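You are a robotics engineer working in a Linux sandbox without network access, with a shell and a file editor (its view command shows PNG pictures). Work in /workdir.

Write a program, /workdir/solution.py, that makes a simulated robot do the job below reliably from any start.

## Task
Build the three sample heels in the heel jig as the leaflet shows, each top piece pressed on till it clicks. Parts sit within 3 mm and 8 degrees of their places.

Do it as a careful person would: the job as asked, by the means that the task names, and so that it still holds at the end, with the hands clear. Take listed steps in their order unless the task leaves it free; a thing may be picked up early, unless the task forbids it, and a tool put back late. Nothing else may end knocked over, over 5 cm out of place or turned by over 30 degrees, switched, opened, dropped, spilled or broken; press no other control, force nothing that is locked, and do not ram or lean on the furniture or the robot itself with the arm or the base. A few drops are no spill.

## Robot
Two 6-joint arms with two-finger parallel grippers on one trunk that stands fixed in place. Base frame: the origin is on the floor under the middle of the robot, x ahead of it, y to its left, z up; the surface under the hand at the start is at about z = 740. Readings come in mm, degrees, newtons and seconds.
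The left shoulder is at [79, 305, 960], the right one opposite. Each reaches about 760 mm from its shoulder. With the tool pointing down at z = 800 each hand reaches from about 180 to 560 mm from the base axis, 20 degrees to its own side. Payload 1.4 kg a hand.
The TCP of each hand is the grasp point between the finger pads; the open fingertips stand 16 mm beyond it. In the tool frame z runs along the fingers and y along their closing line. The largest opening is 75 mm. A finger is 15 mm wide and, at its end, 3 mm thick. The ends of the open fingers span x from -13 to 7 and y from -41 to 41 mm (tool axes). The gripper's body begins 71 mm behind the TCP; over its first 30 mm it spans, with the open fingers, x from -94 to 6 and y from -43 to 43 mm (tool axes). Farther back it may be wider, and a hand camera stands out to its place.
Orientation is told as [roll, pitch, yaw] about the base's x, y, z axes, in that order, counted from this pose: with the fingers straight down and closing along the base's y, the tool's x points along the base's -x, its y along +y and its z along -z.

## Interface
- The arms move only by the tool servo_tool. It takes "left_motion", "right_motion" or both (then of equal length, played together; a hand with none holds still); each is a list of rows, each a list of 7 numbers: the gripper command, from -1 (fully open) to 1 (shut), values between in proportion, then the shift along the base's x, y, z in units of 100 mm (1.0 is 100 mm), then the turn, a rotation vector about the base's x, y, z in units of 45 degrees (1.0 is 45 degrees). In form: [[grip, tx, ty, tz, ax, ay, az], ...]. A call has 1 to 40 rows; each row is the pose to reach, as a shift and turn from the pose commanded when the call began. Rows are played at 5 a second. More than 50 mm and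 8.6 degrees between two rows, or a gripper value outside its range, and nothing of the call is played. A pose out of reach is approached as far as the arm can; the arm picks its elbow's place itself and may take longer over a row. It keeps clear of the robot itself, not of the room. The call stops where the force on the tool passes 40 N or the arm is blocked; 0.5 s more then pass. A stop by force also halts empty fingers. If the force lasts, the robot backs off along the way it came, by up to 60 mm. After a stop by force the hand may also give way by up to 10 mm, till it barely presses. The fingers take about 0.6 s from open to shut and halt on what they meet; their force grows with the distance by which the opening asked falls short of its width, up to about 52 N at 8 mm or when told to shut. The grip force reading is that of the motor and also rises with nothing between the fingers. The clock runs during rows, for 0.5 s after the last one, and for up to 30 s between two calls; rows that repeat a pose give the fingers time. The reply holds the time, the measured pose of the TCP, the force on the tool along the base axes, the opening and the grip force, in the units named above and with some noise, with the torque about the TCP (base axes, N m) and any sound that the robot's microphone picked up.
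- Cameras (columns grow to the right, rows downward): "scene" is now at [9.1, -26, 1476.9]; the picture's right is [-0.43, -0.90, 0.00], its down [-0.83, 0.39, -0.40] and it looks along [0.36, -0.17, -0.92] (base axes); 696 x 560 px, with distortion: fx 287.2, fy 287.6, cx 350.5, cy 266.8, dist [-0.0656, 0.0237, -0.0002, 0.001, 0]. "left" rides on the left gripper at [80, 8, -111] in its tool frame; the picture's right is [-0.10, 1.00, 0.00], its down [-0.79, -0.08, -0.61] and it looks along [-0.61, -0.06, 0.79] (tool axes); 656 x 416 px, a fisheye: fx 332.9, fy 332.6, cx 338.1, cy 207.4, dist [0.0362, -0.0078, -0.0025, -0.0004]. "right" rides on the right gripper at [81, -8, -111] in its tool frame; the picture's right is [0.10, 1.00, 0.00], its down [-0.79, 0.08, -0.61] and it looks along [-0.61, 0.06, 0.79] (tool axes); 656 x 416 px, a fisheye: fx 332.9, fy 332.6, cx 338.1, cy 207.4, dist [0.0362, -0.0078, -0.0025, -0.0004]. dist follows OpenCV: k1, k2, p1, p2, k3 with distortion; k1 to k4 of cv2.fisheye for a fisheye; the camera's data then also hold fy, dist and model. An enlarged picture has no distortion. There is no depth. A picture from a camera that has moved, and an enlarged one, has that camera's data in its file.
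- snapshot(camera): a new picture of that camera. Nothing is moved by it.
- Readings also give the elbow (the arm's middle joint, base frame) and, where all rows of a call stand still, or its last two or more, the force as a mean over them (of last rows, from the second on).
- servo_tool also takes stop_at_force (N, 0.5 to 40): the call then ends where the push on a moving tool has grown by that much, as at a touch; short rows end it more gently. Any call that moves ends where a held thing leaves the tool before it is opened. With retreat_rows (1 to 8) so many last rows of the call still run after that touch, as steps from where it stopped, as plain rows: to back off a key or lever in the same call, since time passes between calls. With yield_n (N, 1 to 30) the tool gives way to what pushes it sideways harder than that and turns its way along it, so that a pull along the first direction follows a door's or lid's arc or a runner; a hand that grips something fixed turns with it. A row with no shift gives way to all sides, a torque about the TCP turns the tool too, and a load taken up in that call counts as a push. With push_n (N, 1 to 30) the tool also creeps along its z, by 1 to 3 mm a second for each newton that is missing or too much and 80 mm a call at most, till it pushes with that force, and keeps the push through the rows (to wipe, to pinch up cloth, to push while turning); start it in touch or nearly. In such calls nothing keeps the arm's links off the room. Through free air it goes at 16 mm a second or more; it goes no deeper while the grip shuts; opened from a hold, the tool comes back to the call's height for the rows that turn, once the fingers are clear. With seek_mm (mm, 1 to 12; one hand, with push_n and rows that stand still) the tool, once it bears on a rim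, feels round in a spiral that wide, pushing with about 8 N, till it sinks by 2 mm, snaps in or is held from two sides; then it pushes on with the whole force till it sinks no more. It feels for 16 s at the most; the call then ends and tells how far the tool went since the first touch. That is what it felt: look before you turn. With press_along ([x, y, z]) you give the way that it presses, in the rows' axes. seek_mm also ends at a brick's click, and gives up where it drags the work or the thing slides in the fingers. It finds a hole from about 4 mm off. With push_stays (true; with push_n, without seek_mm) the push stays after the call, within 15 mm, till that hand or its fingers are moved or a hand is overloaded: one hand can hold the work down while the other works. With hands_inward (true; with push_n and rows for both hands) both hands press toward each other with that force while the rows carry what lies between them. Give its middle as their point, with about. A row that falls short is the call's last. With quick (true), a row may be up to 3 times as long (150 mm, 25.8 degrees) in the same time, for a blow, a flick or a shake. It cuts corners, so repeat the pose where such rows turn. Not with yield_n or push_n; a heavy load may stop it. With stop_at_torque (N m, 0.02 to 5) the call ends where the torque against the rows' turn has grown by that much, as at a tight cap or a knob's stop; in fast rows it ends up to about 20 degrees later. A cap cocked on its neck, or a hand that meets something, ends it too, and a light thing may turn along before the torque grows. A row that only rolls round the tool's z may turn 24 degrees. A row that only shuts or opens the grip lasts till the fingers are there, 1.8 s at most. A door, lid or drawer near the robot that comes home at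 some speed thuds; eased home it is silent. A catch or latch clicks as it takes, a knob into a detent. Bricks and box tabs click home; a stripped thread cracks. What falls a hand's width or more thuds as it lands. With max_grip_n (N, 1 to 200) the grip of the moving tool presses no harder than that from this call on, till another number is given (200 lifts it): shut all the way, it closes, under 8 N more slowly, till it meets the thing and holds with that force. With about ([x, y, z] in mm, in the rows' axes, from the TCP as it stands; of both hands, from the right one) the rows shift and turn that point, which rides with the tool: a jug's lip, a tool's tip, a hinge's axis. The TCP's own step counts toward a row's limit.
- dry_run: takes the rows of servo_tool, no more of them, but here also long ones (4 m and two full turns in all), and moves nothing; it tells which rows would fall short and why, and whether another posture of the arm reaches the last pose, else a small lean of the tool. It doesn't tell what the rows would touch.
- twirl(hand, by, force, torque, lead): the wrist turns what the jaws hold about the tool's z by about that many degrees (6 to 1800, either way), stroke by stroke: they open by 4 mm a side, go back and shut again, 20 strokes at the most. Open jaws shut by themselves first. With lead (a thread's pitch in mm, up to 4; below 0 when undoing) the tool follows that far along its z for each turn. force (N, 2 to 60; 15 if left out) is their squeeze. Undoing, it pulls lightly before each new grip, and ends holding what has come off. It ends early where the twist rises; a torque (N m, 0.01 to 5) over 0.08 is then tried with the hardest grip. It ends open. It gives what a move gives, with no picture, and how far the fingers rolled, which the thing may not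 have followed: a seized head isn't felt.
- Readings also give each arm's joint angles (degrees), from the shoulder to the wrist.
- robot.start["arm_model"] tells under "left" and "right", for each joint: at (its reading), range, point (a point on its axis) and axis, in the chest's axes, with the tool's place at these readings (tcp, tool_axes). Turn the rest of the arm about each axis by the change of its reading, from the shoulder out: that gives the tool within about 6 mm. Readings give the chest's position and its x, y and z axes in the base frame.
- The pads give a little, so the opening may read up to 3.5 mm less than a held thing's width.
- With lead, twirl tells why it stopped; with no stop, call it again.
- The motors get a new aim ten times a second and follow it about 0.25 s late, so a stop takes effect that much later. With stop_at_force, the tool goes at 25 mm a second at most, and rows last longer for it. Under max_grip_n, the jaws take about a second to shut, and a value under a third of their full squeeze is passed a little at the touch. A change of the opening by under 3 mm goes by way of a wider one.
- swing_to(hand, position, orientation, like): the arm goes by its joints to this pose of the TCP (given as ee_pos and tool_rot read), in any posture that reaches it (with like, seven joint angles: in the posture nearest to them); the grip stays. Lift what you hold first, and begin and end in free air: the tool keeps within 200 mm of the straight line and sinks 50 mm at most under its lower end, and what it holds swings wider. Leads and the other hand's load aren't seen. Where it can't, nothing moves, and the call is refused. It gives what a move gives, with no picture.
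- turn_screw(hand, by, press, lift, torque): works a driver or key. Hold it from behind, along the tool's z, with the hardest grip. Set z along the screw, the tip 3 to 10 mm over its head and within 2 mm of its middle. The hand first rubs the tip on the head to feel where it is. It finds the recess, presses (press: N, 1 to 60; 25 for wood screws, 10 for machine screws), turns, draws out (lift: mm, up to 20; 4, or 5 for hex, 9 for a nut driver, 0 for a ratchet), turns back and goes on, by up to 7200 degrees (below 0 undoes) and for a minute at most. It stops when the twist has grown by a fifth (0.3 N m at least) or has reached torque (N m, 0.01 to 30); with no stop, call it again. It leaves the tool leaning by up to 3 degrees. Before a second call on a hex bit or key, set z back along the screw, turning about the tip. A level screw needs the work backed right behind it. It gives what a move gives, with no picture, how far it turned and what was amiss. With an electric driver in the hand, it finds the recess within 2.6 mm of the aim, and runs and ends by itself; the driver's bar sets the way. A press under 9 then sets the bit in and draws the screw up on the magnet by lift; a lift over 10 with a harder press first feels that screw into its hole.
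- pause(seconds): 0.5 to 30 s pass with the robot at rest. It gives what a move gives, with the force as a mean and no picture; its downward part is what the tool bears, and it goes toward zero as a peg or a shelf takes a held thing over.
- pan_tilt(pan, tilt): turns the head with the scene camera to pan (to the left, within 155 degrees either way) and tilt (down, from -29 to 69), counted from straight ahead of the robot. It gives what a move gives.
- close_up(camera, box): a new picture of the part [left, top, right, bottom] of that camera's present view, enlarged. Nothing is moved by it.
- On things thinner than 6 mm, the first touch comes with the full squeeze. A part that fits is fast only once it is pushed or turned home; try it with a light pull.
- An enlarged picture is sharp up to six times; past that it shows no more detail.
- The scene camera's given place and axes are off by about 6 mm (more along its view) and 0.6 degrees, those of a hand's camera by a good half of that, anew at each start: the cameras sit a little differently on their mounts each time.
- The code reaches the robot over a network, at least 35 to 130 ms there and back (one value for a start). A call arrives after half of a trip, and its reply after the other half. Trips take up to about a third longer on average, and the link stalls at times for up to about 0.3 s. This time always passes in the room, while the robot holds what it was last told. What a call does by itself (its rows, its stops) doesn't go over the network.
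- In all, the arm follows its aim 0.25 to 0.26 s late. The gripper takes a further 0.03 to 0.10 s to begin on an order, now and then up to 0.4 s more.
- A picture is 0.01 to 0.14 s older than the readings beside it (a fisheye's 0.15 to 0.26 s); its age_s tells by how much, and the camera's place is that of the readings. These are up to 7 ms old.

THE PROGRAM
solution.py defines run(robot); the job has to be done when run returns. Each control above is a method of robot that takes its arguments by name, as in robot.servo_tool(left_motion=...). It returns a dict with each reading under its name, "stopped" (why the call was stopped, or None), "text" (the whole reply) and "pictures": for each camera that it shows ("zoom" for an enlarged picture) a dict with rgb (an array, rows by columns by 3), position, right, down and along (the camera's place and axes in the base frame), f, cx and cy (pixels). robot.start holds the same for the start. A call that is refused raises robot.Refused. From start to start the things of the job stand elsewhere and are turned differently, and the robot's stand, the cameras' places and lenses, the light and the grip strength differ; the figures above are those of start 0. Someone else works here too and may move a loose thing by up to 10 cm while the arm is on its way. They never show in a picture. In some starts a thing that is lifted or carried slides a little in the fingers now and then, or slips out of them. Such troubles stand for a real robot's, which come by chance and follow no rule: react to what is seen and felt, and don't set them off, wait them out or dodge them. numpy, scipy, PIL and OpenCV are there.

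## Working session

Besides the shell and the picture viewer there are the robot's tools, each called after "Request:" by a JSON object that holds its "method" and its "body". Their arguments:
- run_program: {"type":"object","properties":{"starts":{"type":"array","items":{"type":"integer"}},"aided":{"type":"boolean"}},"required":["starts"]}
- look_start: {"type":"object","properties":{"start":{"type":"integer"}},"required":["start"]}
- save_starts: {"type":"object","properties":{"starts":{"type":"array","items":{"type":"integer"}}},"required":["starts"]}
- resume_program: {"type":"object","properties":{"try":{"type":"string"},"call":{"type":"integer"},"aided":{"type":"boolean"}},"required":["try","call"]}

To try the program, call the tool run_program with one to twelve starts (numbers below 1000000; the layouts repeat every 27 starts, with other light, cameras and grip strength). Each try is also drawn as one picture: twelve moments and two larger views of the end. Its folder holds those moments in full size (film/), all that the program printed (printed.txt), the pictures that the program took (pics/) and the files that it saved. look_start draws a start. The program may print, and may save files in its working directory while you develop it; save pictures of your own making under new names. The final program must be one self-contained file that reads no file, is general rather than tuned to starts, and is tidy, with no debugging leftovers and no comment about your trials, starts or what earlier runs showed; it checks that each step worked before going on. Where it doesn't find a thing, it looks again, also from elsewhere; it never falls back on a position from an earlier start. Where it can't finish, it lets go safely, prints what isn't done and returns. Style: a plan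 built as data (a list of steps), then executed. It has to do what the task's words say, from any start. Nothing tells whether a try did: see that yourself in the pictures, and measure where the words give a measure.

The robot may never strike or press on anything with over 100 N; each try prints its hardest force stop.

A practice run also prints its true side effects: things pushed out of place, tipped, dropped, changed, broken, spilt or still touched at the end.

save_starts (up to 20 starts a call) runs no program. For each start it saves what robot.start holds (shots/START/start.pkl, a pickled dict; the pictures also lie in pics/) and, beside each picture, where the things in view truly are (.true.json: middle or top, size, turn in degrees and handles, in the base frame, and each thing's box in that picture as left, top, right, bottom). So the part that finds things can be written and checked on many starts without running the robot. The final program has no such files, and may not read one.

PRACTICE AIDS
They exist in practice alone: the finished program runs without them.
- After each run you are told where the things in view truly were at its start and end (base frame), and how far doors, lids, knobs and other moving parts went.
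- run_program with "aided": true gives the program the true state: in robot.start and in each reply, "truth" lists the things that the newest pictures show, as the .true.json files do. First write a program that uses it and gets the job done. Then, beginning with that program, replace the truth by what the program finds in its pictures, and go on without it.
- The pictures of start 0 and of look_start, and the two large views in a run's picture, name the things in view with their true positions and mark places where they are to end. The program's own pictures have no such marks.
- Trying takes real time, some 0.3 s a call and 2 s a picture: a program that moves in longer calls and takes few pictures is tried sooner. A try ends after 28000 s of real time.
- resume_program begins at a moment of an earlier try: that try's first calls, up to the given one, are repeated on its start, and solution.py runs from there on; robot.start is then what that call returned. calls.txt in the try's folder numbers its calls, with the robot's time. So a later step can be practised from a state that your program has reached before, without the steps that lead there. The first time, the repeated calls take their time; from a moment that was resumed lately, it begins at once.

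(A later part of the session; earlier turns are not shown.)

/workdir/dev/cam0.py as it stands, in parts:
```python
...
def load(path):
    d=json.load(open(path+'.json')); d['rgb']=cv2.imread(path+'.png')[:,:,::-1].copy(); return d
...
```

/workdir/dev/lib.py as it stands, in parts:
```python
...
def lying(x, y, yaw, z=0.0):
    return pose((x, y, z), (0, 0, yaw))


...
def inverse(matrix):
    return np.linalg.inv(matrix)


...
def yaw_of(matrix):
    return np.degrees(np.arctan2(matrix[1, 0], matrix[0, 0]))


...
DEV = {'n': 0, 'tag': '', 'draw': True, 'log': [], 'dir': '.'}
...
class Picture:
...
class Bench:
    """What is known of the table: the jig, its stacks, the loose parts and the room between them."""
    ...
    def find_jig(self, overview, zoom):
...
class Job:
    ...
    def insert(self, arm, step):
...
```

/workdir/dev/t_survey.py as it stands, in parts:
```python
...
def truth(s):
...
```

```bash
cd /workdir/dev && cat src/70_job.py
```

```text
# ------------------------------------------------------------------------------------------ job

PARKED = {'left': hand_pose((150, 520, 935), 60, 0), 'right': hand_pose((150, -520, 935), -60, 0)}
# Where each hand's camera goes to search the table: x and y of the left hand, mirrored for the right.
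LOOKOUTS = [(430, 60), (560, 200), (330, 120), (330, 400), (520, 460)]
TROUBLES_A_STEP, MOVES_A_STEP, TRIES_AT_ENTRY = 5, 16, 12
# The play of a seat in its pocket (z, x, y, yaw) and of a lift on its pins (x, y, yaw).
SEAT_PLAY, LIFT_PLAY = (0.25, 0.7, 0.7, 1.0), (0.3, 0.3, 1.5)
# How far above a held part's bottom the fingertips have to be for it to go into its place.
LOWEST_TIPS = {'seat': 2.0, 'thread': -2.5, 'cap': -0.3}
# Where a part's place may truly be, from where it is seen.
AIMS = np.array(list(product(np.arange(-4, 4.1, 0.25), np.arange(-2.5, 2.6, 0.25))))


def hover_over(hand, height):
    """A pose above this one, drawn back as far as the camera needs to see what is under the fingers."""
    return pose((*(-45 * hand[:2, 2]), height)) @ hand


def bounds(form, place, growth=1.0):
    return moved(place, column(growth * form.outline, 0, form.top))


class Job:
    def __init__(self, robot):
        self.robot = robot
        self.arms = {side: Arm(robot, side) for side in SIDES}
        self.bench = Bench()
        self.router = Router(self.bench)

    # Finding things

    def park(self, arm):
        if not arm.parked:
            arm.opening = arm.opening if arm.load else WIDEST
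            arm.travel(PARKED[arm.side], self.bench.floor)
            arm.parked = True

    def take_arm(self, side):
        for arm in self.arms.values():
            if arm.side != side:
                self.park(arm)
        return self.arms[side]

    def survey(self):
        """Finds the jig and the loose parts with the head camera; the hand cameras search for what it misses."""
        for arm in self.arms.values():
            self.park(arm)
        self.robot.pan_tilt(pan=0, tilt=58)
        self.robot.pause(seconds=0.5)
        overview = Picture(self.robot.snapshot(camera='scene')['pictures']['scene'])

        def zoom(points):
            box = overview.box(moved(inverse(overview.pose), points), 0)
            return Picture(self.robot.close_up(camera='scene', box=box)['pictures']['zoom'])

        if self.bench.jig is None:
            self.bench.find_jig(overview, zoom)
        self.bench.loose = [part for part in self.bench.loose if part.pose[2, 3] > PLATE]
        self.bench.find_parts([(zoom(rectangle(*tile, TABLE)), tile) for tile in TILES], 1.0)
        for side, (x, y) in product(SIDES, LOOKOUTS):
            if self.bench.missing():
                y *= np.sign(ARM_FOOT[side][1])
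                arm = self.take_arm(side)
                arm.travel(hand_pose((x, y, 900), np.degrees(np.arctan2(y - ARM_FOOT[side][1], x)), 0), self.bench.floor)
                self.bench.find_parts([(arm.look(), ((x - 150, y - 190), (x + 210, y + 190)))], 10.0)
        if not os.path.exists('bench.pkl'): pickle.dump((self.bench.jig, self.bench.bare.astype(np.float16), self.bench.far_from_fixtures.astype(np.float16), [(p.form.name, p.pose) for p in self.bench.loose]), open('bench.pkl', 'wb'))  #dev

    def sight(self, arm, part):
        """Looks at a loose part, and learns from it where the hand is."""
        form, doubt = part.form, np.hypot(arm.doubt[0], part.doubt)
        picture = arm.look(bounds(form, part.pose, 1 + doubt / 10))
        DEV['tag'] = 'sight ' + form.name  #dev
        found = fit(picture, lambda x: [(form, arm.camera(x[:6]) @ part.pose @ lying(0, 0, x[6]))],
                    (doubt, doubt, *arm.doubt[2:], 1.5 + 0.4 * part.doubt), arm.screens())
        note('sight', form.name, found.values, found.quality, found.count)  #dev
        if found.quality < 0.65:
            raise Trouble(f'the {form.name} is not where it was')
        share = 1.0 if length(found.values[:2]) > 3 * doubt else (part.doubt / doubt)**2
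        shift = np.r_[share * found.values[:2], 0]
        arm.correct(found.values[:6] - np.r_[shift, 0, 0, 0])
        part.pose, part.doubt = pose(-shift) @ part.pose @ lying(0, 0, found.values[6]), 1.0

    def sight_load(self, arm, picture):
        """Finds how the part sits between the fingers."""
        load, seen, best = arm.load, inverse(arm.mount), Fit(None, 0.0, 0)
        DEV['tag'] = 'load'  #dev
        for pitch, yaw in ((0, 0), (0, 15), (0, -15), (15, 0), (-15, 0)):
            if best.quality < 0.72 and arm.holds():
                guess = load.pose @ pose(turn=(0, pitch, yaw))
                found = fit(picture, lambda x: [(load.form, seen @ guess @ pose(x[:3], x[3:]))],
                            (3, 3, 2, 2, 4, 5), arm.screens()[:1])
                note('load', pitch, yaw, found.values, found.quality, found.count, 'gap', arm.gap)  #dev
                if found.quality > best.quality:
                    best = found._replace(values=guess @ pose(found.values[:3], found.values[3:]))
        if best.quality < 0.5:
            raise Trouble(f'the {load.form.name} is not in the fingers as it should be')
        load.pose = best.values

    def sight_pocket(self, arm, pocket):
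        """Looks at a pocket, its stack and the hand's load, and learns where the hand is."""
        bench, stack = self.bench, self.bench.stacks[pocket]
        middle = np.array(POCKETS[pocket])
        points = [moved(bench.jig, rectangle(middle - (32 if stack else 52, 34), middle + (40, 34), 0))]
        points += [bounds(part.form, bench.jig @ part.pose, 0.5) for part in stack[:1]]
        points += [bounds(arm.load.form, arm.load_pose())] if arm.load else []
        picture = arm.look(np.vstack(points), 4 * arm.doubt[0] + 6)
        if arm.load:
            self.sight_load(arm, picture)

        def bodies(x):
            jig = arm.camera(x[:6]) @ bench.jig
            seat = nudged(jig @ lying(*middle, 0, POCKET_FLOOR + x[6]), x[7:10])
            return [(JIG, jig)] + [(part.form, nudged(seat @ layer(n), x[7 + 3 * n:]) if n else seat)
                                   for n, part in enumerate(stack)]

        neighbours = [(part.form, arm.camera() @ part.pose) for part in bench.built(but=pocket)]
        DEV['tag'] = 'pocket ' + pocket  #dev
        found = fit(picture, bodies, (*arm.doubt, *SEAT_PLAY, *LIFT_PLAY * len(stack[1:])), arm.screens() + neighbours)
        note('pocket', pocket, found.values[:10], found.quality, found.count)  #dev
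        if found.quality < 0.5:
            raise Trouble(f'the {pocket} pocket was not seen')
        back = inverse(arm.camera(found.values[:6]) @ bench.jig)
        for part, (_, place) in zip(stack, bodies(found.values)[1:]):
            part.pose = back @ place
        arm.correct(found.values[:6])
        if stack: note('  stack', *[np.r_[p.pose[:3, 3], yaw_of(p.pose)] for p in stack])  #dev
        return picture

    def misfit(self, arm, pocket):
        """Looks how the load stands to its place in the pocket: its pose, seen from there."""
        self.sight_pocket(arm, pocket)
        return inverse(self.bench.jig @ self.bench.place_for(pocket)) @ arm.load_pose()

    # Handling parts

    def approach(self, arm, part, grasp):
        """Brings the open fingers close over their places on a loose part."""
        form = part.form
        arm.opening = grasp.opening
        arm.travel(hover_over(part.pose @ grasp.pose, max(55, form.top + 30)), self.bench.floor)
        if not arm.measured and grasp.width:
            arm.measure_mount()
        self.sight(arm, part)
        heights = (form.top + 22, form.height + 8)
        for _ in range(4):
            arm.move(*(raised(part.pose @ grasp.pose, height) for height in heights))
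            self.sight(arm, part)
            miss = (inverse(part.pose @ grasp.pose) @ raised(arm.true_pose(), -heights[-1]))[:3, 3]
            if abs(miss[1]) < np.clip((grasp.opening - grasp.width) / 4, 2, 3.5) and length(miss) < 6:
                return
            heights = heights[-1:]

    def pick(self, arm, part, grasp):
        form = part.form
        self.approach(arm, part, grasp)
        target = moved(part.pose @ grasp.pose, PAD)
        for _ in range(3):
            arm.lower(PAD, target)
            miss = moved(arm.true_pose(), PAD) - target
            if miss[2] < 1.2:
                break
        note(' DOWN', miss)  #dev
        if miss[2] > 3.5:
            raise Trouble(f'the fingers did not get down to the {form.name}')
        held = inverse(arm.true_pose()) @ part.pose
        held[1, 3] = inverse(grasp.pose)[1, 3]
        self.bench.loose.remove(part)
        arm.load, arm.grasp = Part(form, held), grasp
        for force in (GENTLE_GRIP, FULL_GRIP):
            arm.grip(0, force)
            if not grasp.width - 10 < arm.gap < grasp.width + 4:
                arm.load = None
                arm.grip(grasp.opening)
                raise Trouble(f'the fingers did not close on the {form.name}')

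    def draw(self, arm, part, route):
        """Draws a far part nearer with a fingertip."""
        way = (route.spot - part.pose)[:3, 3]
        self.approach(arm, part, route.grasp)
        arm.lower(TIP, moved(part.pose @ route.grasp.pose, TIP) - (0, 0, 4), touching=True)
        arm.wipe(TIP, 3 if part.form.pins else 2, way)
        arm.move(raised(arm.true_pose(), 30))
        self.survey()

    def release(self, arm, rise):
        """Stops pressing, lets go, and draws the open fingers up."""
        arm.press(PAD, 0)
        arm.grip(arm.gap + 14)
        arm.load = None
        arm.move(raised(arm.true_pose(), rise))

    def put_down(self, arm, spot):
        """Lowers the load onto a spot of the table until the hand feels it there, and lets go."""
        load = arm.load
        arm.travel(hover_over(spot @ arm.grasp.pose, 35), self.bench.floor)
        with suppress(Trouble):
            self.sight_load(arm, arm.look(bounds(load.form, arm.load_pose()), 25))
        arm.move(raised(spot @ arm.grasp.pose, 12))
        for depth in (5, 10, 15, 20):
            target = moved(spot @ arm.grasp.pose, PAD) - (0, 0, depth)
            arm.lower(PAD, target, touching=True)
            if moved(arm.true_pose(), PAD)[2] > target[2] + 3:
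                break
        place = arm.load_pose()
        note(' PUT', place[:3, 3], depth, tilt_of(place))  #dev
        self.bench.loose.append(Part(load.form, lying(*place[:2, 3], yaw_of(place), TABLE), arm.doubt[0]))
        self.release(arm, load.form.top + 15)

    def line_up(self, arm, step, height):
        """Brings the load level over its place in the pocket, at this height."""
        def goal(rise):
            return raised(self.bench.jig @ self.bench.place_for(step.pocket), rise) @ inverse(arm.load.pose)

        arm.travel(hover_over(goal(height), 16), self.bench.floor)
        self.sight_pocket(arm, step.pocket)
        tips = moved(inverse(arm.load.pose), Fingers(arm.gap).rings[:, 0].reshape(-1, 3))
        note(' TIPS', tips[:, 2].min(), tips.mean(0))  #dev
        if tips[:, 2].min() < LOWEST_TIPS[step.action]:
            raise Trouble(f'the {step.form.name} is held too low')
        for _ in range(4):
            arm.move(goal(height))
            off = self.misfit(arm, step.pocket)
            note(' OFF', off[:3, 3] - (0, 0, height), turn_of(off))  #dev
            if length(off[:2, 3]) < 5 and length(turn_of(off)) < 1.5:
                return

    def enter(self, arm, step, entry):
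        """Lowers the load, again and again with a better aim, till it sinks below the pins' tips or the rim.

        Returns its height over its place.
        """
        odds, bias = (1 + length(AIMS / (0.8, 0.5))**2)**-2, np.zeros(2)
        for attempt in range(TRIES_AT_ENTRY):
            wish = AIMS[odds.argmax()]
            target = (self.bench.jig @ self.bench.place_for(step.pocket) @ (*wish, entry - 7, 1))[:3]
            arm.lower(arm.load.pose[:3, 3], target + (*bias, 0), run_up=18, touching=True)
            bias -= (0.8 if attempt < 2 else 0.5) * (arm.load_pose()[:3, 3] - target)[:2]
            for pressed in (False, True):
                if arm.clicked:
                    return 0.0
                off = self.misfit(arm, step.pocket)
                note(' IN', attempt, off[:3, 3] - (0, 0, entry), turn_of(off), 'wish', wish)  #dev
                if off[2, 3] < entry - 3 and length(off[:2, 3]) < 3.5:
                    return off[2, 3]
                if pressed or length(off[:2, 3] - wish) > 1.4:
                    break
                arm.press(arm.load.pose[:3, 3], 5)
            odds *= 1 - 0.85 * pressed * np.exp(-length(AIMS - off[:2, 3])**2)
            if length(turn_of(off)) > 4:
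                self.line_up(arm, step, entry + 12)
        raise Trouble(f'the {step.form.name} did not go in')

    def slide_home(self, arm, pocket, height):
        for push in (3, 8, 14):
            if height > 2:
                arm.lower(arm.load.pose[:3, 3], arm.load_pose()[:3, 3] - (0, 0, height + push), touching=True)
                off = self.misfit(arm, pocket)
                height = off[2, 3]
                note(' HOME', off[:3, 3], turn_of(off))  #dev

    def press_on(self, arm):
        """Presses the top piece harder and harder till it clicks. After that it must not be lifted."""
        with suppress(Trouble):
            for force in (6, 10, 14, 18):
                if not arm.clicked:
                    arm.press(arm.load.pose[:3, 3], force)

    def check(self, arm, pocket):
        """Looks whether the part that was let go last lies in its place; if not, it counts as loose."""
        stack = self.bench.stacks[pocket]
        part = stack[-1]
        picture = self.sight_pocket(arm, pocket)
        place = self.bench.jig @ part.pose
        DEV['tag'] = 'check'  #dev
        found = fit(picture, lambda x: [(part.form, arm.camera() @ place @ pose(x[:3], x[3:]))], (2, 2, 3, 3, 3, 2),
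                    arm.screens() + [(other.form, arm.camera() @ self.bench.jig @ other.pose) for other in stack[:-1]])
        note(' CHECK', found.values, found.quality, found.count)  #dev
        if found.quality > 0.6 and (length(found.values[:3]) > 3 or length(found.values[3:]) > 5):
            self.bench.loose.append(Part(stack.pop().form, place @ pose(found.values[:3], found.values[3:])))
            raise Trouble(f'the {part.form.name} does not lie in its place')

    def insert(self, arm, step):
        pocket, stack = step.pocket, self.bench.stacks[step.pocket]
        entry = stack[0].form.pins + (stack[0].pose - self.bench.place_for(pocket))[2, 3] if stack else RIM
        self.line_up(arm, step, entry + 12)
        arm.clicked = False
        height = self.enter(arm, step, entry)
        if step.action == 'cap':
            self.press_on(arm)
        else:
            self.slide_home(arm, pocket, height)
        stack.append(Part(step.form, self.bench.place_for(pocket)))
        self.release(arm, max(entry, step.form.top) + 12)
        self.check(arm, pocket)
        if step.action == 'cap' and not arm.clicked: note('!! NO CLICK')  #dev

    # Steps

    def next_move(self, step):
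        """The part to move next for this step, with its route; nothing if the step is done."""
        if step.action == 'fetch':
            moves = (self.router.next_move([part], pocket_of(part.form), direct=False) for part in self.router.shut_in())
            return next((move for move in moves if move[1]), None)
        if any(part.form is step.form for part in self.bench.stacks[step.pocket]):
            return None
        parts = [part for part in self.bench.loose if part.form is step.form]
        part, route = self.router.next_move(parts, step.pocket)
        if not route:
            raise Trouble(f'the {step.form.name} is out of reach' if parts else f'the {step.form.name} was not found')
        return part, route

    def let_go(self, arm):
        """Frees the hand: what it holds is put down on a free spot."""
        if arm.load and arm.holds():
            form, things = arm.load.form, self.bench.around()
            route = self.router.detour([Route(0.0, arm.side, arm.grasp)], self.router.finishes(form, pocket_of(form)), things)
            if not route:
                raise Trouble(f'there is no free spot for the {form.name}')
            self.put_down(arm, route.spot)
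        arm.load = None

    def recover(self):
        for arm in self.arms.values():
            if not arm.parked:
                self.router.failures[arm.side].append(arm.goal)
            self.let_go(arm)
            arm.forget()
        self.survey()

    def carry_out(self, step):
        """Moves parts till the step is done, and starts afresh after a trouble. Tells whether it was done."""
        troubles, unsure = 0, self.bench.jig is None
        self.router.failures = {side: [] for side in SIDES}
        for _ in range(MOVES_A_STEP):
            try:
                if unsure:
                    self.recover()
                move, unsure = self.next_move(step), False
                if not move:
                    return True
                part, route = move
                note('== STEP', 'HOOK' * route.hooked, step.action, step.pocket, part.form.name, route.side, yaw_of(route.grasp.pose @ FINGERS_DOWN), tilt_of(route.grasp.pose @ FINGERS_DOWN), part.pose[:2, 3], route.spot is not None and route.spot[:2, 3], route.cost, 't', self.arms[route.side].reply['t'])  #dev
                arm = self.take_arm(route.side)
                if route.hooked:
                    self.draw(arm, part, route)
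                elif route.spot is None:
                    self.pick(arm, part, route.grasp)
                    self.insert(arm, step)
                else:
                    self.pick(arm, part, route.grasp)
                    self.put_down(arm, route.spot)
            except (Trouble, self.robot.Refused) as trouble:
                print(f'Trouble: {trouble}.')
                note('!! TROUBLE', str(trouble))  #dev
                troubles, unsure = troubles + 1, True
                if troubles == TROUBLES_A_STEP:
                    break
        return False

    def stand_clear(self):
        for arm in self.arms.values():
            for _ in range(3):
                with suppress(Trouble, self.robot.Refused):
                    self.let_go(arm)
                    self.park(arm)


def run(robot):
    job = Job(robot)
    left = list(PLAN)
    while left and (job.carry_out(left[0]) or left[0].action == 'fetch'):
        del left[0]
    job.stand_clear()
    for step in left:
        print(f'Not done: the {step.form.name} of the {step.pocket} heel.')
    if not left:
        print('The three heels are built.')
```

```bash
cd /workdir/dev && cat src/30_vision.py; cat build.py ed.py rep.sh ctx.sh t_plan.py
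```

```text
# ------------------------------------------------------------------------------------- pictures

WIDEST_SHIFT, FEWEST_POINTS, SEED_SPACING = 90, 25, 16.0


def sample(image, pixels):
    pixels = np.clip(pixels, -1e4, 1e4).astype(np.float32)
    return cv2.remap(image, pixels[..., 0], pixels[..., 1], cv2.INTER_LINEAR, borderMode=cv2.BORDER_REPLICATE)


class Picture:
    def __init__(self, data):
        self.image = cv2.GaussianBlur(data['rgb'].astype(np.float32), (0, 0), 0.7)
        self.size = np.array(self.image.shape[1::-1])
        left, _, right = np.linalg.svd(np.column_stack([data['right'], data['down'], data['along']]))
        self.pose = pose(data['position'])
        self.pose[:3, :3] = left @ right
        self.focal = np.array([data['f'], data.get('fy', data['f'])])
        self.centre = np.array([data['cx'], data['cy']])
        self.lens, self.bend = data.get('model'), data.get('dist')
        self.edge_maps = None

    def pixels(self, points):
        """Where points, given in the camera's frame, show."""
        flat = points[..., :2] / np.maximum(points[..., 2:], 1e-3)
        radius = length(flat)[..., None] + 1e-9
        if self.lens == 'fisheye':
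            angle = np.arctan(radius)
            flat = flat * angle / radius * (1 + sum(k * angle**(2 * n + 2) for n, k in enumerate(self.bend)))
        elif self.lens:
            flat = flat * (1 + self.bend[0] * radius**2 + self.bend[1] * radius**4)
        return flat * self.focal + self.centre

    def shows(self, pixels):
        return ((pixels > 4) & (pixels < self.size - 5)).all(-1)

    def box(self, points, margin):
        """The part of this picture that holds these points of the camera's frame."""
        pixels = self.pixels(points)
        low = np.clip(pixels.min(0) - margin, 0, self.size - 80)
        high = np.clip(pixels.max(0) + margin, low + 80, self.size)
        return [int(value) for value in (*low, *high)]

    def likely_shifts(self, pixels, normals, reach):
        """The shifts, up to reach pixels, that put many of these points on edges, each with its votes."""
        if self.edge_maps is None:
            half = cv2.pyrDown(self.image)
            slopes = [cv2.Sobel(half, -1, 1 - axis, axis) / 8 for axis in (0, 1)]
            across = [length(np.cos(angle) * slopes[0] + np.sin(angle) * slopes[1])
                      for angle in np.arange(12) * np.pi / 12]
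            clear = [np.maximum(across[n] - 2 * across[n - 6], 0).astype(np.float32) for n in range(12)]
            soft = [cv2.GaussianBlur(cv2.dilate(m / (m + 3), np.ones((3, 3))), (0, 0), 1.2) for m in clear]
            self.edge_maps = [np.pad(edge_map, WIDEST_SHIFT // 2) for edge_map in soft]
        reach = int(reach / 2)
        span = 2 * reach + 1
        votes = np.zeros((span, span), np.float32)
        bins = np.round(np.arctan2(normals[:, 1], normals[:, 0]) * 12 / np.pi).astype(int) % 12
        for (u, v), index in zip(np.round(pixels / 2).astype(int) + WIDEST_SHIFT // 2 - reach, bins):
            votes += self.edge_maps[index][v:v + span, u:u + span]
        rows, columns = np.nonzero((votes == cv2.dilate(votes, np.ones((7, 7)))) & (votes >= 0.7 * votes.max()))
        return [(votes[row, column], 2.0 * (np.array([column, row]) - reach)) for row, column in zip(rows, columns)]

    def nearest_edges(self, pixels, normals, printed, scale):
        """How far along each normal the likeliest edge lies, and how strong it is."""
        steps = np.arange(-int(3 * scale) - 2, int(3 * scale) + 3.0)
        line = pixels[:, None] + steps[:, None] * normals[:, None]
        sideways = normals[:, None, ::-1] * (-1.5, 1.5)
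        profile = sum(sample(self.image, line + k * sideways) for k in (-1, 0, 1)) / 3
        change = (profile[:, 2:] - profile[:, :-2]) / 2
        slope = np.where(printed[:, None], np.maximum(-change.sum(2), 0) / np.sqrt(3), length(change))
        before, here, after = slope[:, :-2], slope[:, 1:-1], slope[:, 2:]
        peak = (here > before) & (here >= after) & (here > 1.5)
        offsets = steps[2:-2] + peak * 0.5 * (before - after) / np.minimum(before - 2 * here + after, -1e-6)
        best = np.arange(len(pixels)), (peak * np.sqrt(here) * np.exp(-0.5 * (offsets / scale)**2)).argmax(1)
        return offsets[best], (peak * here)[best]


Fit = namedtuple('Fit', 'values quality count')


class Sketch:
    """The visible edges of some bodies in a picture, and how they move with a few unknowns.

    bodies(values) lists forms with their poses in the camera's frame; screens only hide things.
    """

    def __init__(self, picture, bodies, values, screens):
        listed = bodies(values)
        nudged = [bodies(values + step) for step in 1e-3 * np.eye(len(values))]
        pieces, rates = [], []
        for index, (form, place) in enumerate(listed):
            edges = form.edges(inverse(place)[:3, 3])
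            points = moved(place, edges.points)
            pieces.append(edges._replace(points=points, tangents=edges.tangents @ place[:3, :3].T))
            rates.append(np.stack([1e3 * (moved(other[index][1], edges.points) - points) for other in nudged], -1))
        edges = joined(pieces)
        seen = (edges.weights > 0) & (edges.points[:, 2] > 20) & picture.shows(picture.pixels(edges.points))
        for form, place in [*listed, *screens]:
            back = inverse(place)
            for faces, margin in form.solids:
                seen[seen] = ~behind(faces, back[:3, 3], moved(back, edges.points[seen]), margin)
        points, tangents, self.weights, self.printed = (part[seen] for part in edges)
        self.pixels = picture.pixels(points)
        lens = np.stack([100 * (picture.pixels(points + step) - self.pixels) for step in 0.01 * np.eye(3)], -1)
        self.normals = unit(np.einsum('nij,nj->ni', lens, tangents))[:, ::-1] * (1, -1)
        self.rates = lens @ np.concatenate(rates)[seen]
        self.across = np.einsum('ni,nij->nj', self.normals, self.rates)
        self.values = values

    def shifted(self, shift, spread):
        """The likeliest values that shift the whole sketch by so many pixels."""
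        rates = self.rates.reshape(-1, len(spread))
        scale = 4.0 * len(self.pixels)
        wanted = np.tile(shift, len(self.pixels))
        return self.values + np.linalg.solve(rates.T @ rates / scale + np.diag(spread**-2), rates.T @ wanted / scale)

    def settle(self, picture, spread, scales):
        values = self.values
        for scale in scales:
            pixels = self.pixels + self.rates @ (values - self.values)
            offsets, strength = picture.nearest_edges(pixels, self.normals, self.printed, scale)
            wanted = offsets + self.across @ (values - self.values)
            trust = self.weights**2 * strength / (strength + 4) / (0.8 * scale)**2
            for _ in range(3):
                misses = wanted - self.across @ (values - self.values)
                weighted = self.across.T * trust / (1 + (2 * misses / scale)**2)
                values = values + np.linalg.solve(weighted @ self.across + np.diag(spread**-2),
                                                  weighted @ misses - values / spread**2)
        self.hits = (np.abs(misses) < 1.2) & (strength > 0)
        return Fit(values, np.average(self.hits, weights=self.weights), len(self.hits))


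def fit(picture, bodies, spread, screens=()):
    """Finds the unknowns, each about zero with its spread, that lay the bodies' edges on the picture's.

    The first two unknowns are shifts; where they are very unsure, a grid of them is searched.
    """
    spread = np.array(spread, float)
    local = np.r_[np.minimum(spread[:2], SEED_SPACING / 4), spread[2:]]
    seeds = int(np.round((3 * spread[0]) / SEED_SPACING)) if spread[0] > local[0] else 0
    guesses = []
    for seed in np.ndindex(2 * seeds + 1, 2 * seeds + 1):
        sketch = Sketch(picture, bodies, np.r_[SEED_SPACING * (np.array(seed) - seeds), 0 * spread[2:]], screens)
        if len(sketch.pixels) >= FEWEST_POINTS:
            reach = min(8 + 3 * length(sketch.rates.mean(0) * local).max(), WIDEST_SHIFT)
            guesses += [(votes, sketch, shift) for votes, shift in picture.likely_shifts(sketch.pixels, sketch.normals, reach)]
    best = Fit(0 * spread, 0.0, 0)
    kept = None  #dev
    for _, sketch, shift in sorted(guesses, key=lambda guess: -guess[0])[:6]:
        found = Fit(sketch.shifted(shift, local), 0.0, 0)
        for scales in ((5, 4, 3), (3, 2, 1.5), (1.5, 1.2)):
            sketch = Sketch(picture, bodies, found.values, screens)
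            if len(sketch.pixels) < FEWEST_POINTS:
                break
            found = sketch.settle(picture, spread, scales)
        else:
            best = max(best, found, key=lambda candidate: candidate.quality)
            kept = sketch if best is found else kept  #dev
        if best.quality > 0.85:
            break
    dev_draw(picture, kept, best)  #dev
    return best


# The tones of the parts' tops, less the table's: log red / green, log blue / green, log brightness.
TONES = {'table': (0, 0, 0), 'orange': (0.64, -0.74, -0.08), 'tan': (0.31, -0.46, 0.28),
         'brown': (0.47, -0.36, -0.46), 'cream': (0.20, -0.29, 0.47), 'red': (0.89, -0.21, -0.39),
         'grey': (0.13, -0.12, 0.02), 'black': (0.15, -0.13, -0.64)}
Sighting = namedtuple('Sighting', 'score pose')


class TopView:
    """A part of a picture redrawn as seen from above, one cell a millimetre, sorted by colour."""
    level = TABLE + 8

    def __init__(self, picture, low, high, screens=()):
        self.low, self.eye = np.array(low, float), picture.pose[:3, 3]
        x, y = np.meshgrid(np.arange(low[0], high[0]), np.arange(low[1], high[1]), indexing='ij')
        pixels = picture.pixels(moved(inverse(picture.pose), np.dstack([x, y, np.full(x.shape, self.level)])))
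        self.seen = picture.shows(pixels)
        for points in screens:
            self.seen &= ~self.shadow(points, self.low, x.shape)
        logs = np.log(cv2.GaussianBlur(sample(picture.image, pixels), (0, 0), 0.8) + 6)
        tones = np.dstack([logs[..., 0] - logs[..., 1], logs[..., 2] - logs[..., 1], logs.mean(2)])
        blue = np.where(self.seen, 2 * tones[..., 1] - tones[..., 0], -9)
        bluest = np.percentile(blue[self.seen], 85) if self.seen.any() else -9
        overall = np.median(tones[np.abs(blue - bluest) < 0.12], axis=0)
        plain = (self.seen & (length((tones - overall) / (0.07, 0.07, 0.6)) < 1)).astype(np.float32)[..., None]
        nearby = cv2.blur(plain, (91, 91))[..., None] + 0.02
        tones -= (cv2.blur(tones * plain, (91, 91)) + 0.02 * overall) / nearby
        misfits = np.stack([length((tones - tone) / (0.07, 0.07, 0.5 if name == 'table' else 0.22))
                            for name, tone in TONES.items()])
        self.colours = np.where(self.seen & (misfits.min(0) < 3.5), misfits.argmin(0), -1)
        self.table = self.colours == 0

    def shadow(self, points, low, shape):
        """The cells that the convex body round these points covers."""
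        drop = (self.eye[2] - self.level) / np.maximum(self.eye[2] - points[:, 2:], 5)
        cells = (self.eye + (points - self.eye) * drop)[:, :2] - low
        hull = cv2.convexHull(np.round(16 * cells[:, ::-1]).astype(np.int32))
        return cv2.fillConvexPoly(np.zeros(shape, np.uint8), hull, 1, shift=4) > 0

    def evidence(self, colour):
        """Plus one where this colour shows and minus one on bare table."""
        return (self.colours == list(TONES).index(colour)).astype(np.float32) - self.table

    def spots(self, colour):
        """The middles of the patches of this colour that are about as big as a part."""
        filled = cv2.GaussianBlur(np.maximum(self.evidence(colour), 0), (0, 0), 12)
        score = filled - cv2.GaussianBlur(1 - self.table.astype(np.float32), (0, 0), 50)
        peaks = (score == cv2.dilate(score, np.ones((41, 41)))) & (score > 0.05) & (filled > 0.35)
        return self.low + np.argwhere(peaks)

    def match(self, evidence, corners, spot, yaws, slack):
        """Where near the spot, and at which yaw, the body's shadow best covers the evidence."""
        half = int(length(corners[:, :2]).max()) + 22
        cell = np.round(spot - self.low).astype(int)
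        window = np.pad(evidence, half + slack)[cell[0]:, cell[1]:][:2 * (half + slack), :2 * (half + slack)]
        spot, best = self.low + cell, Sighting(-1.0, None)
        for yaw in yaws:
            inside = self.shadow(moved(lying(*spot, yaw), corners), spot - half, (2 * half, 2 * half))
            ring = (cv2.dilate(inside.astype(np.uint8), np.ones((15, 15))) > 0) & ~inside
            pattern = (inside.astype(np.float32) - ring) / (inside.sum() + ring.sum())
            _, score, _, (dy, dx) = cv2.minMaxLoc(cv2.matchTemplate(window, pattern.astype(np.float32), cv2.TM_CCORR))
            if score > best.score:
                best = Sighting(score, lying(*(spot + (dx, dy) - slack), yaw))
        return best

    def sightings(self, form):
        """The places where this form may lie, the likeliest first."""
        evidence, corners = self.evidence(form.colour), form.corners + (0, 0, TABLE)
        found = [self.match(evidence, corners, spot, range(-180, 180, 8), 14) for spot in self.spots(form.colour)]
        return sorted((Sighting(score, raised(place, TABLE)) for score, place in found if score > 0.4),
                      key=lambda sighting: -sighting.score)


def nudged(place, values):
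    """A lying thing's pose, shifted along its own x and y and turned."""
    return place @ lying(*values[:3])


def refined(picture, form, place):
    """The pose of a lying thing as its edges in a picture of the head camera give it, and how well."""
    camera = inverse(picture.pose)
    found = fit(picture, lambda x: [(form, camera @ nudged(place, x) @ pose((0, 0, x[3]), (*x[4:], 0)))],
                (4, 4, 6, 2, 0.5, 0.5))
    return Sighting(found.quality, nudged(place, found.values))
import sys, glob, re, os
os.chdir(os.path.dirname(os.path.abspath(__file__)))
def build(final=False, extra=None, upto='99'):
    out=[]
    for f in sorted(glob.glob('src/*.py')):
        if os.path.basename(f)[:2]>upto: continue
        t=open(f).read()
        if final:
            t=re.sub(r'(?ms)^ *#dev\{.*?#dev\}\n','',t)
            t=''.join(l for l in t.splitlines(True) if not l.rstrip().endswith('#dev'))
        out.append(t.strip('\n')+'\n')
    if extra: out.append(open(extra).read())
    return re.sub(r'\n{4,}','\n\n\n','\n\n'.join(out))
if __name__=='__main__':
    a=sys.argv[1:]
    t=build(final='final' in a, extra=next((x for x in a if x.endswith('.py')),None))
    open('lib.py','w').write(build())
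    if 'lib' not in a: open('../solution.py','w').write(t)
    compile(t,'solution.py','exec'); print(len(t.splitlines()),'lines')
def sub(f,*pairs):
    f='/workdir/dev/src/'+f; t=open(f).read()
    for a,b in zip(pairs[::2],pairs[1::2]):
        assert t.count(a)>=1,(f,a); t=t.replace(a,b)
    open(f,'w').write(t)
def between(f,a,b,new):
    f='/workdir/dev/src/'+f; t=open(f).read(); i=t.index(a); j=t.index(b,i) if b else len(t)
    open(f,'w').write(t[:i]+new+t[j:])
#!/bin/bash
# rep.sh prefix : short report of runs
cd /workdir/runs; for d in $1_start*; do echo "-- $d: $(tail -1 $d/printed.txt | cut -c1-80) attempts: $(grep -E ' IN |== STEP' $d/notes.txt | awk '/STEP/{if(n!="")printf "%d ",n+1; n=""} / IN /{n=$3} END{if(n!="")printf "%d",n+1}')"; grep -E '!!|HOOK|LIMIT' $d/notes.txt | sed -E 's/ +/ /g' | cut -c1-150; done
#!/bin/bash
# ctx.sh run pattern before [width]
grep -vE '\] part |  stack ' /workdir/runs/$1/notes.txt | grep -B${3:-8} -E "$2" | sed -E 's/ dq \[.*//; s/ +/ /g' | cut -c1-${4:-150}
from t_survey import *
import lib
DEV['draw']=False
def bench_for(s):
    d=pickle.load(open(f'../shots/{s}/start.pkl','rb')); p=Picture(d['pictures']['scene']); b=Bench()
    try: b.find_jig(p,lambda pts:p)
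    except Trouble:
        old=lib.refined; lib.refined=lambda pic,f,pl:(1,pl); b.find_jig(p,lambda pts:p); lib.refined=old
    b.loose=[Part(f,P) for f,P in truth(s)]
    m=np.ones(b.bare.shape,np.uint8); m[int(max(q.pose[0,3] for q in b.loose if abs(q.pose[1,3]-b.jig[1,3])<260)+65-120):]=0
    b.far_from_fixtures=cv2.distanceTransform(m,cv2.DIST_L2,5); b.far_from_fixtures[:,:int(b.jig[1,3]+730-260)]=99; b.far_from_fixtures[:,int(b.jig[1,3]+730+260):]=99
    return b
def plan(b):
    job=Job.__new__(Job); job.bench=b; job.router=Router(b); out=[]
    for st in PLAN:
        txt=''
        for k in range(MOVES_A_STEP):
            try: m=job.next_move(st)
            except Trouble as t: txt+='FAIL(%s)'%t; return out+[txt]
            if not m: break
            q,ro=m; g=ro.grasp.pose@FINGERS_DOWN
            if q.form is not st.form: txt+='['+q.form.name[:3]+']'
            txt+='HOOK%d'%round(tilt_of(g)) if ro.hooked else '%s%d/%d'%(ro.side[0],round(yaw_of(g)),round(tilt_of(g)))
            txt+=('>' if ro.spot is not None else '')+('(%d)'%ro.cost if ro.cost>(60 if ro.spot is not None else 20) else '')
            if ro.spot is None: b.loose.remove(q); b.stacks[st.pocket].append(Part(q.form,b.place_for(st.pocket)))
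            else: q.pose=ro.spot
        else: txt+='LOOP'
        out.append(txt)
    return out
if __name__=='__main__':
  for s in map(int,sys.argv[1:]):
    b=bench_for(s); t0=time.time(); out=plan(b)
    import re
    odd=[o for o in out if re.search(r'HOOK|FAIL|LOOP|\[|\(|[lr]-?(12|24|102|114|156|168)/',o)]
    print(s,b.jig[:2,3].round(),round(yaw_of(b.jig)),' '.join(odd),round(time.time()-t0),flush=True)
```

```bash
cd /workdir/dev && grep -E '== STEP|TROUBLE|jig|\] part' ../runs/024_start13/notes.txt | sed -E 's/ +/ /g' | cut -c1-130 | awk '/part/{c++; if(c>15) next} {print}' | head -70; cat t_survey.py
```

```text
[3] jig [522.37 -45.87] 0.16 1.00
[9] part middling lift [ 503.89 -494.96] -114.96 0.89
[9] part middling lift [703.17 348.51] 144.43 0.89
[9] part middling lift [408.65 286.92] 156.54 0.88
[9] part tiny lift [332.92 190.67] 44.82 0.87
[9] part large lift [531.98 275.58] 129.23 0.86
[9] part black top piece [ 595.14 -290.84] -156.01 0.86
[9] part large lift [ 514.23 -344.52] -171.97 0.85
[9] part large lift [ 500.91 -244.51] 140.82 0.81
[9] part high heel seat [ 393.34 -294.62] 131.91 0.79
[9] part medium heel seat [ 295.56 -168.79] 124.76 0.78
[9] part low heel seat [341.96 98.33] 48.87 0.77
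[9] part grey top piece [ 640.15 -171.76] 42.10 0.76
[9] part small lift [411.51 -57.25] 159.77 0.75
[9] part orange top piece [604.98 56.89] 21.68 0.69
[9] part small lift [320.56 -22.29] 109.87 0.68
[9] == STEP seat LOW low heel seat left 0.00 25.00 [341.96 98.33] False 2.62 t 6.10
[16] == STEP seat MEDIUM medium heel seat right 0.00 18.00 [ 295.56 -168.79] False 8.27 t 10.50
[23] == STEP seat HIGH high heel seat right 180.00 10.00 [ 393.34 -294.62] [ 370. -465.] 27.13 t 109.60
[26] == STEP seat HIGH high heel seat right 0.00 18.00 [ 370.83 -465.67] False 1.55 t 134.80
[49] !! TROUBLE the high heel seat did not go in
[56] == STEP seat HIGH high heel seat right 0.00 25.00 [ 368.37 -254.97] False 2.25 t 229.80
[63] == STEP thread LOW large lift right 180.00 10.00 [ 514.14 -344.47] [ 340. -165.] 27.25 t 272.10
[66] == STEP thread LOW large lift left 0.00 25.00 [ 337.96 -164.9 ] False 2.25 t 72.70
[74] == STEP thread MEDIUM large lift right -90.00 10.00 [ 500.92 -244.52] [ 370. -315.] 28.45 t 311.80
[77] == STEP thread MEDIUM large lift right 0.00 25.00 [ 366.94 -313.97] False 2.25 t 377.70
[85] == STEP thread HIGH large lift left 180.00 25.00 [531.97 275.58] [ 340. -165.] 28.45 t 353.50
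[88] == STEP thread HIGH large lift right 0.00 18.00 [ 342.65 -166.71] False 1.20 t 421.40
[95] == STEP thread LOW middling lift right 0.00 35.00 [ 503.89 -494.96] False 10.86 t 488.30
[103] == STEP thread MEDIUM middling lift left 180.00 25.00 [408.63 286.94] [ 340. -165.] 29.50 t 455.30
[106] == STEP thread MEDIUM middling lift right 0.00 25.00 [ 341.24 -165.86] False 2.25 t 531.50
[107] !! TROUBLE the middling lift is not where it was
[113] == STEP thread MEDIUM middling lift right 0.00 25.00 [ 331.44 -241.37] False 7.40 t 579.70
[120] == STEP HOOK thread HIGH middling lift left -50.03 50.00 [703.1 348.46] [648.26 344.33] 65.03 t 563.00
[130] == STEP thread HIGH middling lift left 180.00 40.00 [658.23 341.27] [ 370. -165.] 36.06 t 657.30
[133] == STEP thread HIGH middling lift right 0.00 18.00 [ 376.06 -169.69] False 1.20 t 630.00
[141] == STEP thread MEDIUM small lift right 0.00 25.00 [320.75 -22.28] False 2.25 t 736.50
[149] == STEP thread HIGH small lift right 180.00 10.00 [411.52 -57.26] [ 490. -405.] 27.09 t 770.90
[152] == STEP thread HIGH small lift right 0.00 18.00 [ 491.11 -404.25] False 1.60 t 796.30
[160] == STEP thread HIGH tiny lift right 0.00 30.00 [332.93 190.68] False 3.00 t 833.60
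[168] == STEP cap LOW black top piece right 180.00 25.00 [ 595.07 -290.8 ] [340. 15.] 29.50 t 867.10
[171] == STEP cap LOW black top piece left 0.00 25.00 [342.6 14.58] False 2.25 t 701.20
[178] == STEP cap MEDIUM grey top piece right 0.00 35.00 [ 640.43 -171.95] False 6.45 t 900.40
[187] == STEP cap HIGH orange top piece right 0.00 45.00 [605.02 56.87] False 29.76 t 973.90
[188] !! TROUBLE the orange top piece is not where it was
[189] == STEP cap HIGH orange top piece left -12.00 35.00 [604.98 56.86] [370. -45.] 49.85 t 938.00
[190] !! TROUBLE the orange top piece is not where it was
[191] == STEP cap HIGH orange top piece left 0.00 40.00 [605. 56.87] [370. -45.] 51.75 t 1001.40
[192] !! TROUBLE the orange top piece is not where it was
[193] == STEP cap HIGH orange top piece left -24.00 35.00 [605.05 56.88] [ 340. -105.] 67.05 t 1019.70
[194] !! TROUBLE the left arm does not reach so far
[195] == STEP cap HIGH orange top piece left -12.00 45.00 [605. 56.88] [370. 15.] 69.87 t 1038.20
[196] !! TROUBLE the orange top piece is not where it was
import sys; from lib import *; import json,glob; from sheet import sheet
DEV['dir']='/tmp/f'; os.makedirs('/tmp/f',exist_ok=True)
def truth(s):
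    T={}
    for c in('scene','left','right'):
        for t in json.load(open(f'../shots/{s}/pics/000_{c}.true.json'))['things']: T[tuple(t['centre'])]=t
    out=[]
    for t in T.values():
        n=t['name']
        if n=='top piece': n={45:'black',42:'grey',38:'orange'}[int(t['size'][0])]+' top piece'
        f=next((p.form for p in BUILDING if p.form.name==n),None)
        if f: out.append((f,lying(*t['centre'][:2],t['yaw']+90,TABLE)@pose((f.back-(f.back+f.hub+f.radius)/2,0,0))))
    return out
if __name__=='__main__':
  for d in sys.argv[1:]:
    s=int(d.split('start')[1].strip('/')); L=pickle.load(open(d+'/log.pkl','rb')); T=truth(s); t0=time.time()
    areas=[((x0,y0),(x1,y1)) for x0,x1 in((150,480),(420,830)) for y0,y1 in((-700,-190),(-260,260),(190,700))]
    ims=[]
    for z,(lo,hi) in zip(L['zooms'],areas):
        p=Picture(z); v=TopView(p,np.array(lo)-30,np.array(hi)+30)
        pal=np.array([[120,80,40],[0,120,255],[90,170,220],[20,50,100],[200,240,255],[0,0,200],[140,140,140],[10,10,10],[255,0,255]],np.uint8); ims.append(pal[v.colours][::-1,::-1].copy())
        for f in dict.fromkeys(p.form for p in PLAN):
            for sc,P in v.sightings(f):
                q,P2=refined(p,f,P); tf,tp=min(T,key=lambda t:length(t[1][:2,3]-P2[:2,3]))
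                print('%-17s %.2f q%.2f'%(f.name,sc,q),'OK ' if tf is f and length(tp[:2,3]-P2[:2,3])<25 else 'xx ',(P2-tp)[:2,3],round(yaw_of(P2@inverse(tp)),1),round(yaw_of(P@inverse(tp)),1))
    print(time.time()-t0); sheet(ims[::-1],'/tmp/s.png',3)
```

```bash
cd /workdir/dev && cat > t_zone.py <<'E'
from t_survey import *
for s in range(20):
    T={}
    for t in json.load(open(f'../shots/{s}/pics/000_scene.true.json'))['things']:
        if 'jig' in t['name']: J=t
    jig=lying(*J['centre'][:2],J['yaw']+90)
    z=[(f.name[:8],(inverse(jig)@P)[:2,3].round().tolist()) for f,P in truth(s) if (inverse(jig)@P)[0,3]>-20 and abs((inverse(jig)@P)[1,3])<200]
    print(s,np.round(J['centre'][:2]),round(J['yaw']+90),len(truth(s)),z)
E
python3 t_zone.py
```

```text
Traceback (most recent call last):
  File "/workdir/dev/t_zone.py", line 6, in <module>
    jig=lying(*J['centre'][:2],J['yaw']+90)
               ^
NameError: name 'J' is not defined
```

```bash
cd /workdir/dev && python3 -c "
import json
for t in json.load(open('../shots/13/pics/000_scene.true.json'))['things']: print(t['name'],t.get('centre'),t.get('size'),t.get('yaw'))
" | cut -c1-120; python3 - <<'E'
import pickle,glob,sys
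sys.path.insert(0,'/workdir/dev')
from t_survey import *
import lib
DEV['draw']=False
for s in range(20):
    d=pickle.load(open(f'../shots/{s}/start.pkl','rb')); p=Picture(d['pictures']['scene']); b=Bench()
    old=lib.refined; lib.refined=lambda pic,f,pl:(1,pl); b.find_jig(p,lambda pts:p); lib.refined=old
    jig=b.jig
    z=[(f.name[:8],(inverse(jig)@P)[:2,3].round().astype(int).tolist()) for f,P in truth(s) if (inverse(jig)@P)[0,3]>-20 and abs((inverse(jig)@P)[1,3])<200]
    print(s,jig[:2,3].round(),round(yaw_of(jig)),len(truth(s)),*z)
E
```

```text
low heel seat [342.0, 110.0, 758.0] [56.0, 60.0, 36.0] -42.0
large lift [529.0, 289.0, 744.0] [52.0, 57.0, 8.0] 39.0
middling lift [403.0, 298.0, 744.0] [49.0, 54.0, 8.0] 66.0
medium heel seat [288.0, -160.0, 762.0] [56.0, 60.0, 44.0] 35.0
large lift [507.0, -343.0, 744.0] [52.0, 57.0, 8.0] 98.0
middling lift [703.0, 361.0, 744.0] [49.0, 54.0, 8.0] 54.0
small lift [316.0, -13.0, 744.0] [45.0, 51.0, 8.0] 20.0
high heel seat [385.0, -287.0, 766.0] [56.0, 60.0, 52.0] 42.0
large lift [495.0, -238.0, 744.0] [52.0, 57.0, 8.0] 51.0
middling lift [499.0, -498.0, 744.0] [49.0, 54.0, 8.0] 155.0
small lift [406.0, -51.0, 744.0] [45.0, 51.0, 8.0] 70.0
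tiny lift [332.0, 201.0, 744.0] [42.0, 48.0, 8.0] -45.0
top piece [591.0, -290.0, 744.0] [45.0, 51.0, 9.0] 114.0
top piece [644.0, -167.0, 744.0] [42.0, 48.0, 9.0] -48.0
top piece [608.0, 64.0, 744.0] [38.0, 44.0, 9.0] -69.0
0 [521. -91.] 0 15 ('high hee', [121, -159]) ('tiny lif', [94, -22]) ('grey top', [164, 13]) ('orange t', [28, 177])
1 [504. 111.] 0 15 ('low heel', [129, -33]) ('middling', [123, 185]) ('small li', [119, -124])
2 [465. -31.] 0 15 ('middling', [141, 109])
3 [460. -91.] 0 15 ('middling', [77, 190]) ('large li', [133, -78]) ('orange t', [142, 86])
4 [530. -36.] 0 15 ('middling', [18, 198]) ('high hee', [119, -106])
5 [ 124. -711.] 24 15 ('high hee', [638, 146]) ('black to', [568, 199])
6 [463. -29.] 0 15 ('large li', [131, -129]) ('tiny lif', [143, 67])
7 [460. -92.] 0 15 ('large li', [128, -57]) ('small li', [123, 106])
8 [456.  80.] 0 15 ('large li', [147, -69]) ('middling', [152, 166]) ('large li', [167, -193]) ('orange t', [105, 40])
9 [509. -97.] 0 15 ('large li', [139, 7]) ('grey top', [122, -171])
10 [463. -46.] 0 15 ('large li', [144, 14]) ('tiny lif', [162, 147]) ('black to', [132, -148])
11 [ 462. -145.] 0 15 ('low heel', [150, 136]) ('high hee', [128, -66]) ('grey top', [126, -178])
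12 [425. -78.] 0 15 ('medium h', [113, -73]) ('black to', [166, -147])
13 [517. -46.] 0 15 ('large li', [-18, -195]) ('grey top', [125, -123]) ('orange t', [89, 109])
14 [523.  56.] 0 15 ('black to', [125, -142])
15 [422.  63.] 0 15 ('orange t', [96, 174])
16 [470. -95.] 0 15 ('medium h', [123, -61]) ('high hee', [108, 72])
17 [525.   6.] 0 15 ('large li', [150, -72]) ('grey top', [106, -162]) ('orange t', [117, 39])
18 [521.   0.] 0 15 ('middling', [130, 115]) ('large li', [124, 0]) ('grey top', [118, -71])
19 [431.  68.] 0 15 ('large li', [101, -64]) ('black to', [132, -199]) ('orange t', [124, 121])
```

```bash
cd /workdir/runs && for d in 024_start* 023_start*; do grep -E '== STEP|DOWN|TIPS' $d/notes.txt | sed -E 's/ +/ /g' | awk -v d=$d '/STEP/{s=($0 ~ /heel seat/); if(s){printf "\n%s %s %s %s/%s ",substr(d,10),$6,$9,$10,$11}; next} s&&/DOWN/{sub(/.*DOWN/,"");printf "D%s",$0} s&&/TIPS/{printf " T%s",$3}'; done | cut -c1-110; echo; /workdir/dev/ctx.sh 024_start13 'TIPS 2.3' 24 170
```

```text
0 low left -90.00/10.00 D [-0.17 -0.03 -1.29]
0 low left 0.00/30.00 D [ 1.25 -0.33 -0.36] T5.82
0 medium right 0.00/18.00 D [1.2 0.79 0.27] T7.72
0 high right -90.00/35.00 D [-1.31 -0.37 -1.58]
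0 high right 0.00/10.00 D [-0.12 -0.23 0.05] T4.40
1 low left -90.00/35.00 D [-3.39 1.37 -4.25]
1 low left 0.00/10.00 D [ 1.53 -0.12 0.47] T8.83
1 medium left 0.00/18.00 D [-1.71 1.47 -0.46] T4.45
1 high right 0.00/30.00 D [-1.34 -1.61 -2.65] T4.87
13 low left 0.00/25.00 D [-1.26 0.84 -1.33] T4.32
13 medium right 0.00/18.00 D [-0.83 -0.88 -0.51] T4.03
13 high right 180.00/10.00 D [1.89 0.02 0.8 ]
13 high right 0.00/18.00 D [-2.76 0.76 -2.12] T2.32
13 high right 0.00/25.00 D [-2.43 -0.35 -3.31] T3.94
17 low left 0.00/18.00 D [ 0.32 -0.25 0.41] T5.51
17 medium right 180.00/18.00 D [-0.72 -1.97 -1.43]
17 medium right 0.00/30.00 D [-1.14 -0.78 -0.16] T7.37
17 high right 0.00/18.00 D [-0.79 -0.29 -0.93] T4.57
4 low left 90.00/10.00 
4 low left 180.00/10.00 D [-1.22 -0.95 -1.61]
4 low left 0.00/25.00 D [-1.23 0.4 -2.3 ] T4.34
4 medium right 90.00/30.00 D [-0.24 0.53 0.67]
4 medium right 0.00/25.00 D [-1.73 1.72 -1.83] T6.15
4 high right 180.00/40.00 D [-1.22 0.7 -1.74]
4 high right 0.00/18.00 D [-1.22 0.29 0.54] T5.45
9 low left 0.00/30.00 

[25] move [1.79 0.01 0.8 ] [ 0.06 -0.45 0.05] F [1.5 0.2 1. ] sur [ 0. 0.16 0. 0.29 -0. 0. ]
[25] DOWN [1.89 0.02 0.8 ]
[25] grip 0 14 55.40 8.60
[25] grip 0 200 54.60 55.70
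[25] move [ 0.85 1.2 -1.67] [ 0.07 0.93 -0.27] F [-3.2 1.9 1.5] sur [-0.42 -0.9 1.01 -1.07 0.35 -0.71]
[26] load 0 0 [-0.59 -0.15 1.93 -0.3 -0.13 0.3 ] 0.91 146 gap 54.60
[26] move [-0.95 -0.33 -1.07] [-0.12 0.28 0.04] F [-0.6 0.4 1. ] sur [ 0.01 -0.17 -0.01 -0. 0.24 0.03]
[26] move [ 0.45 -0.97 4.74] [-0.41 -0.21 0.01] F [-2. 2.4 4.2] sur [-0. 0.85 -0. -0.44 0.25 -0. ]
[26] PUT [ 370.83 -465.67 740.91] 5 1.04
[26] press 0 [0.2 0.1 0.4] [-0. 0. 0.1] F [ 1.6 -0.2 -0.2]
[26] grip 68.60 200 68.60 0.00
[26] move [-0.7 0.2 1.7] [-0.15 -0.26 -0.05] F [-0.7 1. -1.3] sur [ 0. 0.56 -0.4 0.13 -0. -0. ]
[26] == STEP seat HIGH high heel seat right 0.00 18.00 [ 370.83 -465.67] False 1.55 t 134.80
[26] move [-0.15 -1.37 0.96] [-0.1 0.26 -0.4 ] F [-0.3 -0.5 -1.9] sur [ 0.1 -0.1 0.42 -0.36 0.21 -0.34]
[27] sight high heel seat [-4.93 -3.26 -1.56 0.6 -0.07 -0.02 0.15] 0.99 180
[27] move [-0.24 -0.37 -0.86] [0.32 0.39 0.18] F [-0.2 -0.2 2.2] sur [ 0.11 -0.53 0.62 -0.7 -0.08 0.32]
[28] sight high heel seat [ 0.59 -0.98 1.04 -0.06 0.1 0. -0.02] 0.94 176
[28] move [-2.67 0.7 -2.12] [ 0.33 0.45 -0.1 ] F [-1.7 1.5 0.7] sur [ 0. -0.29 -0. -0.11 -0.06 0. ]
[28] DOWN [-2.76 0.76 -2.12]
[28] grip 0 14 55.40 10.70
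[28] grip 0 200 54.90 57.10
[28] move [-1.65 -2.15 -2.55] [-0.31 0.56 0.13] F [ 0.3 -0.7 0.3] sur [ 0.14 -0.29 -0.01 -0.32 0.02 0.29]
[29] load 0 0 [-1.63 -0.49 1.36 -0.17 0.41 -0.09] 0.90 153 gap 54.90
[29] pocket HIGH [ 1.44 -2.11 0.73 0.29 -0.24 -0.05 0. 0. 0. 0. ] 0.98 137
[29] TIPS 2.32 [6.17 0.21 5.4 ]
```

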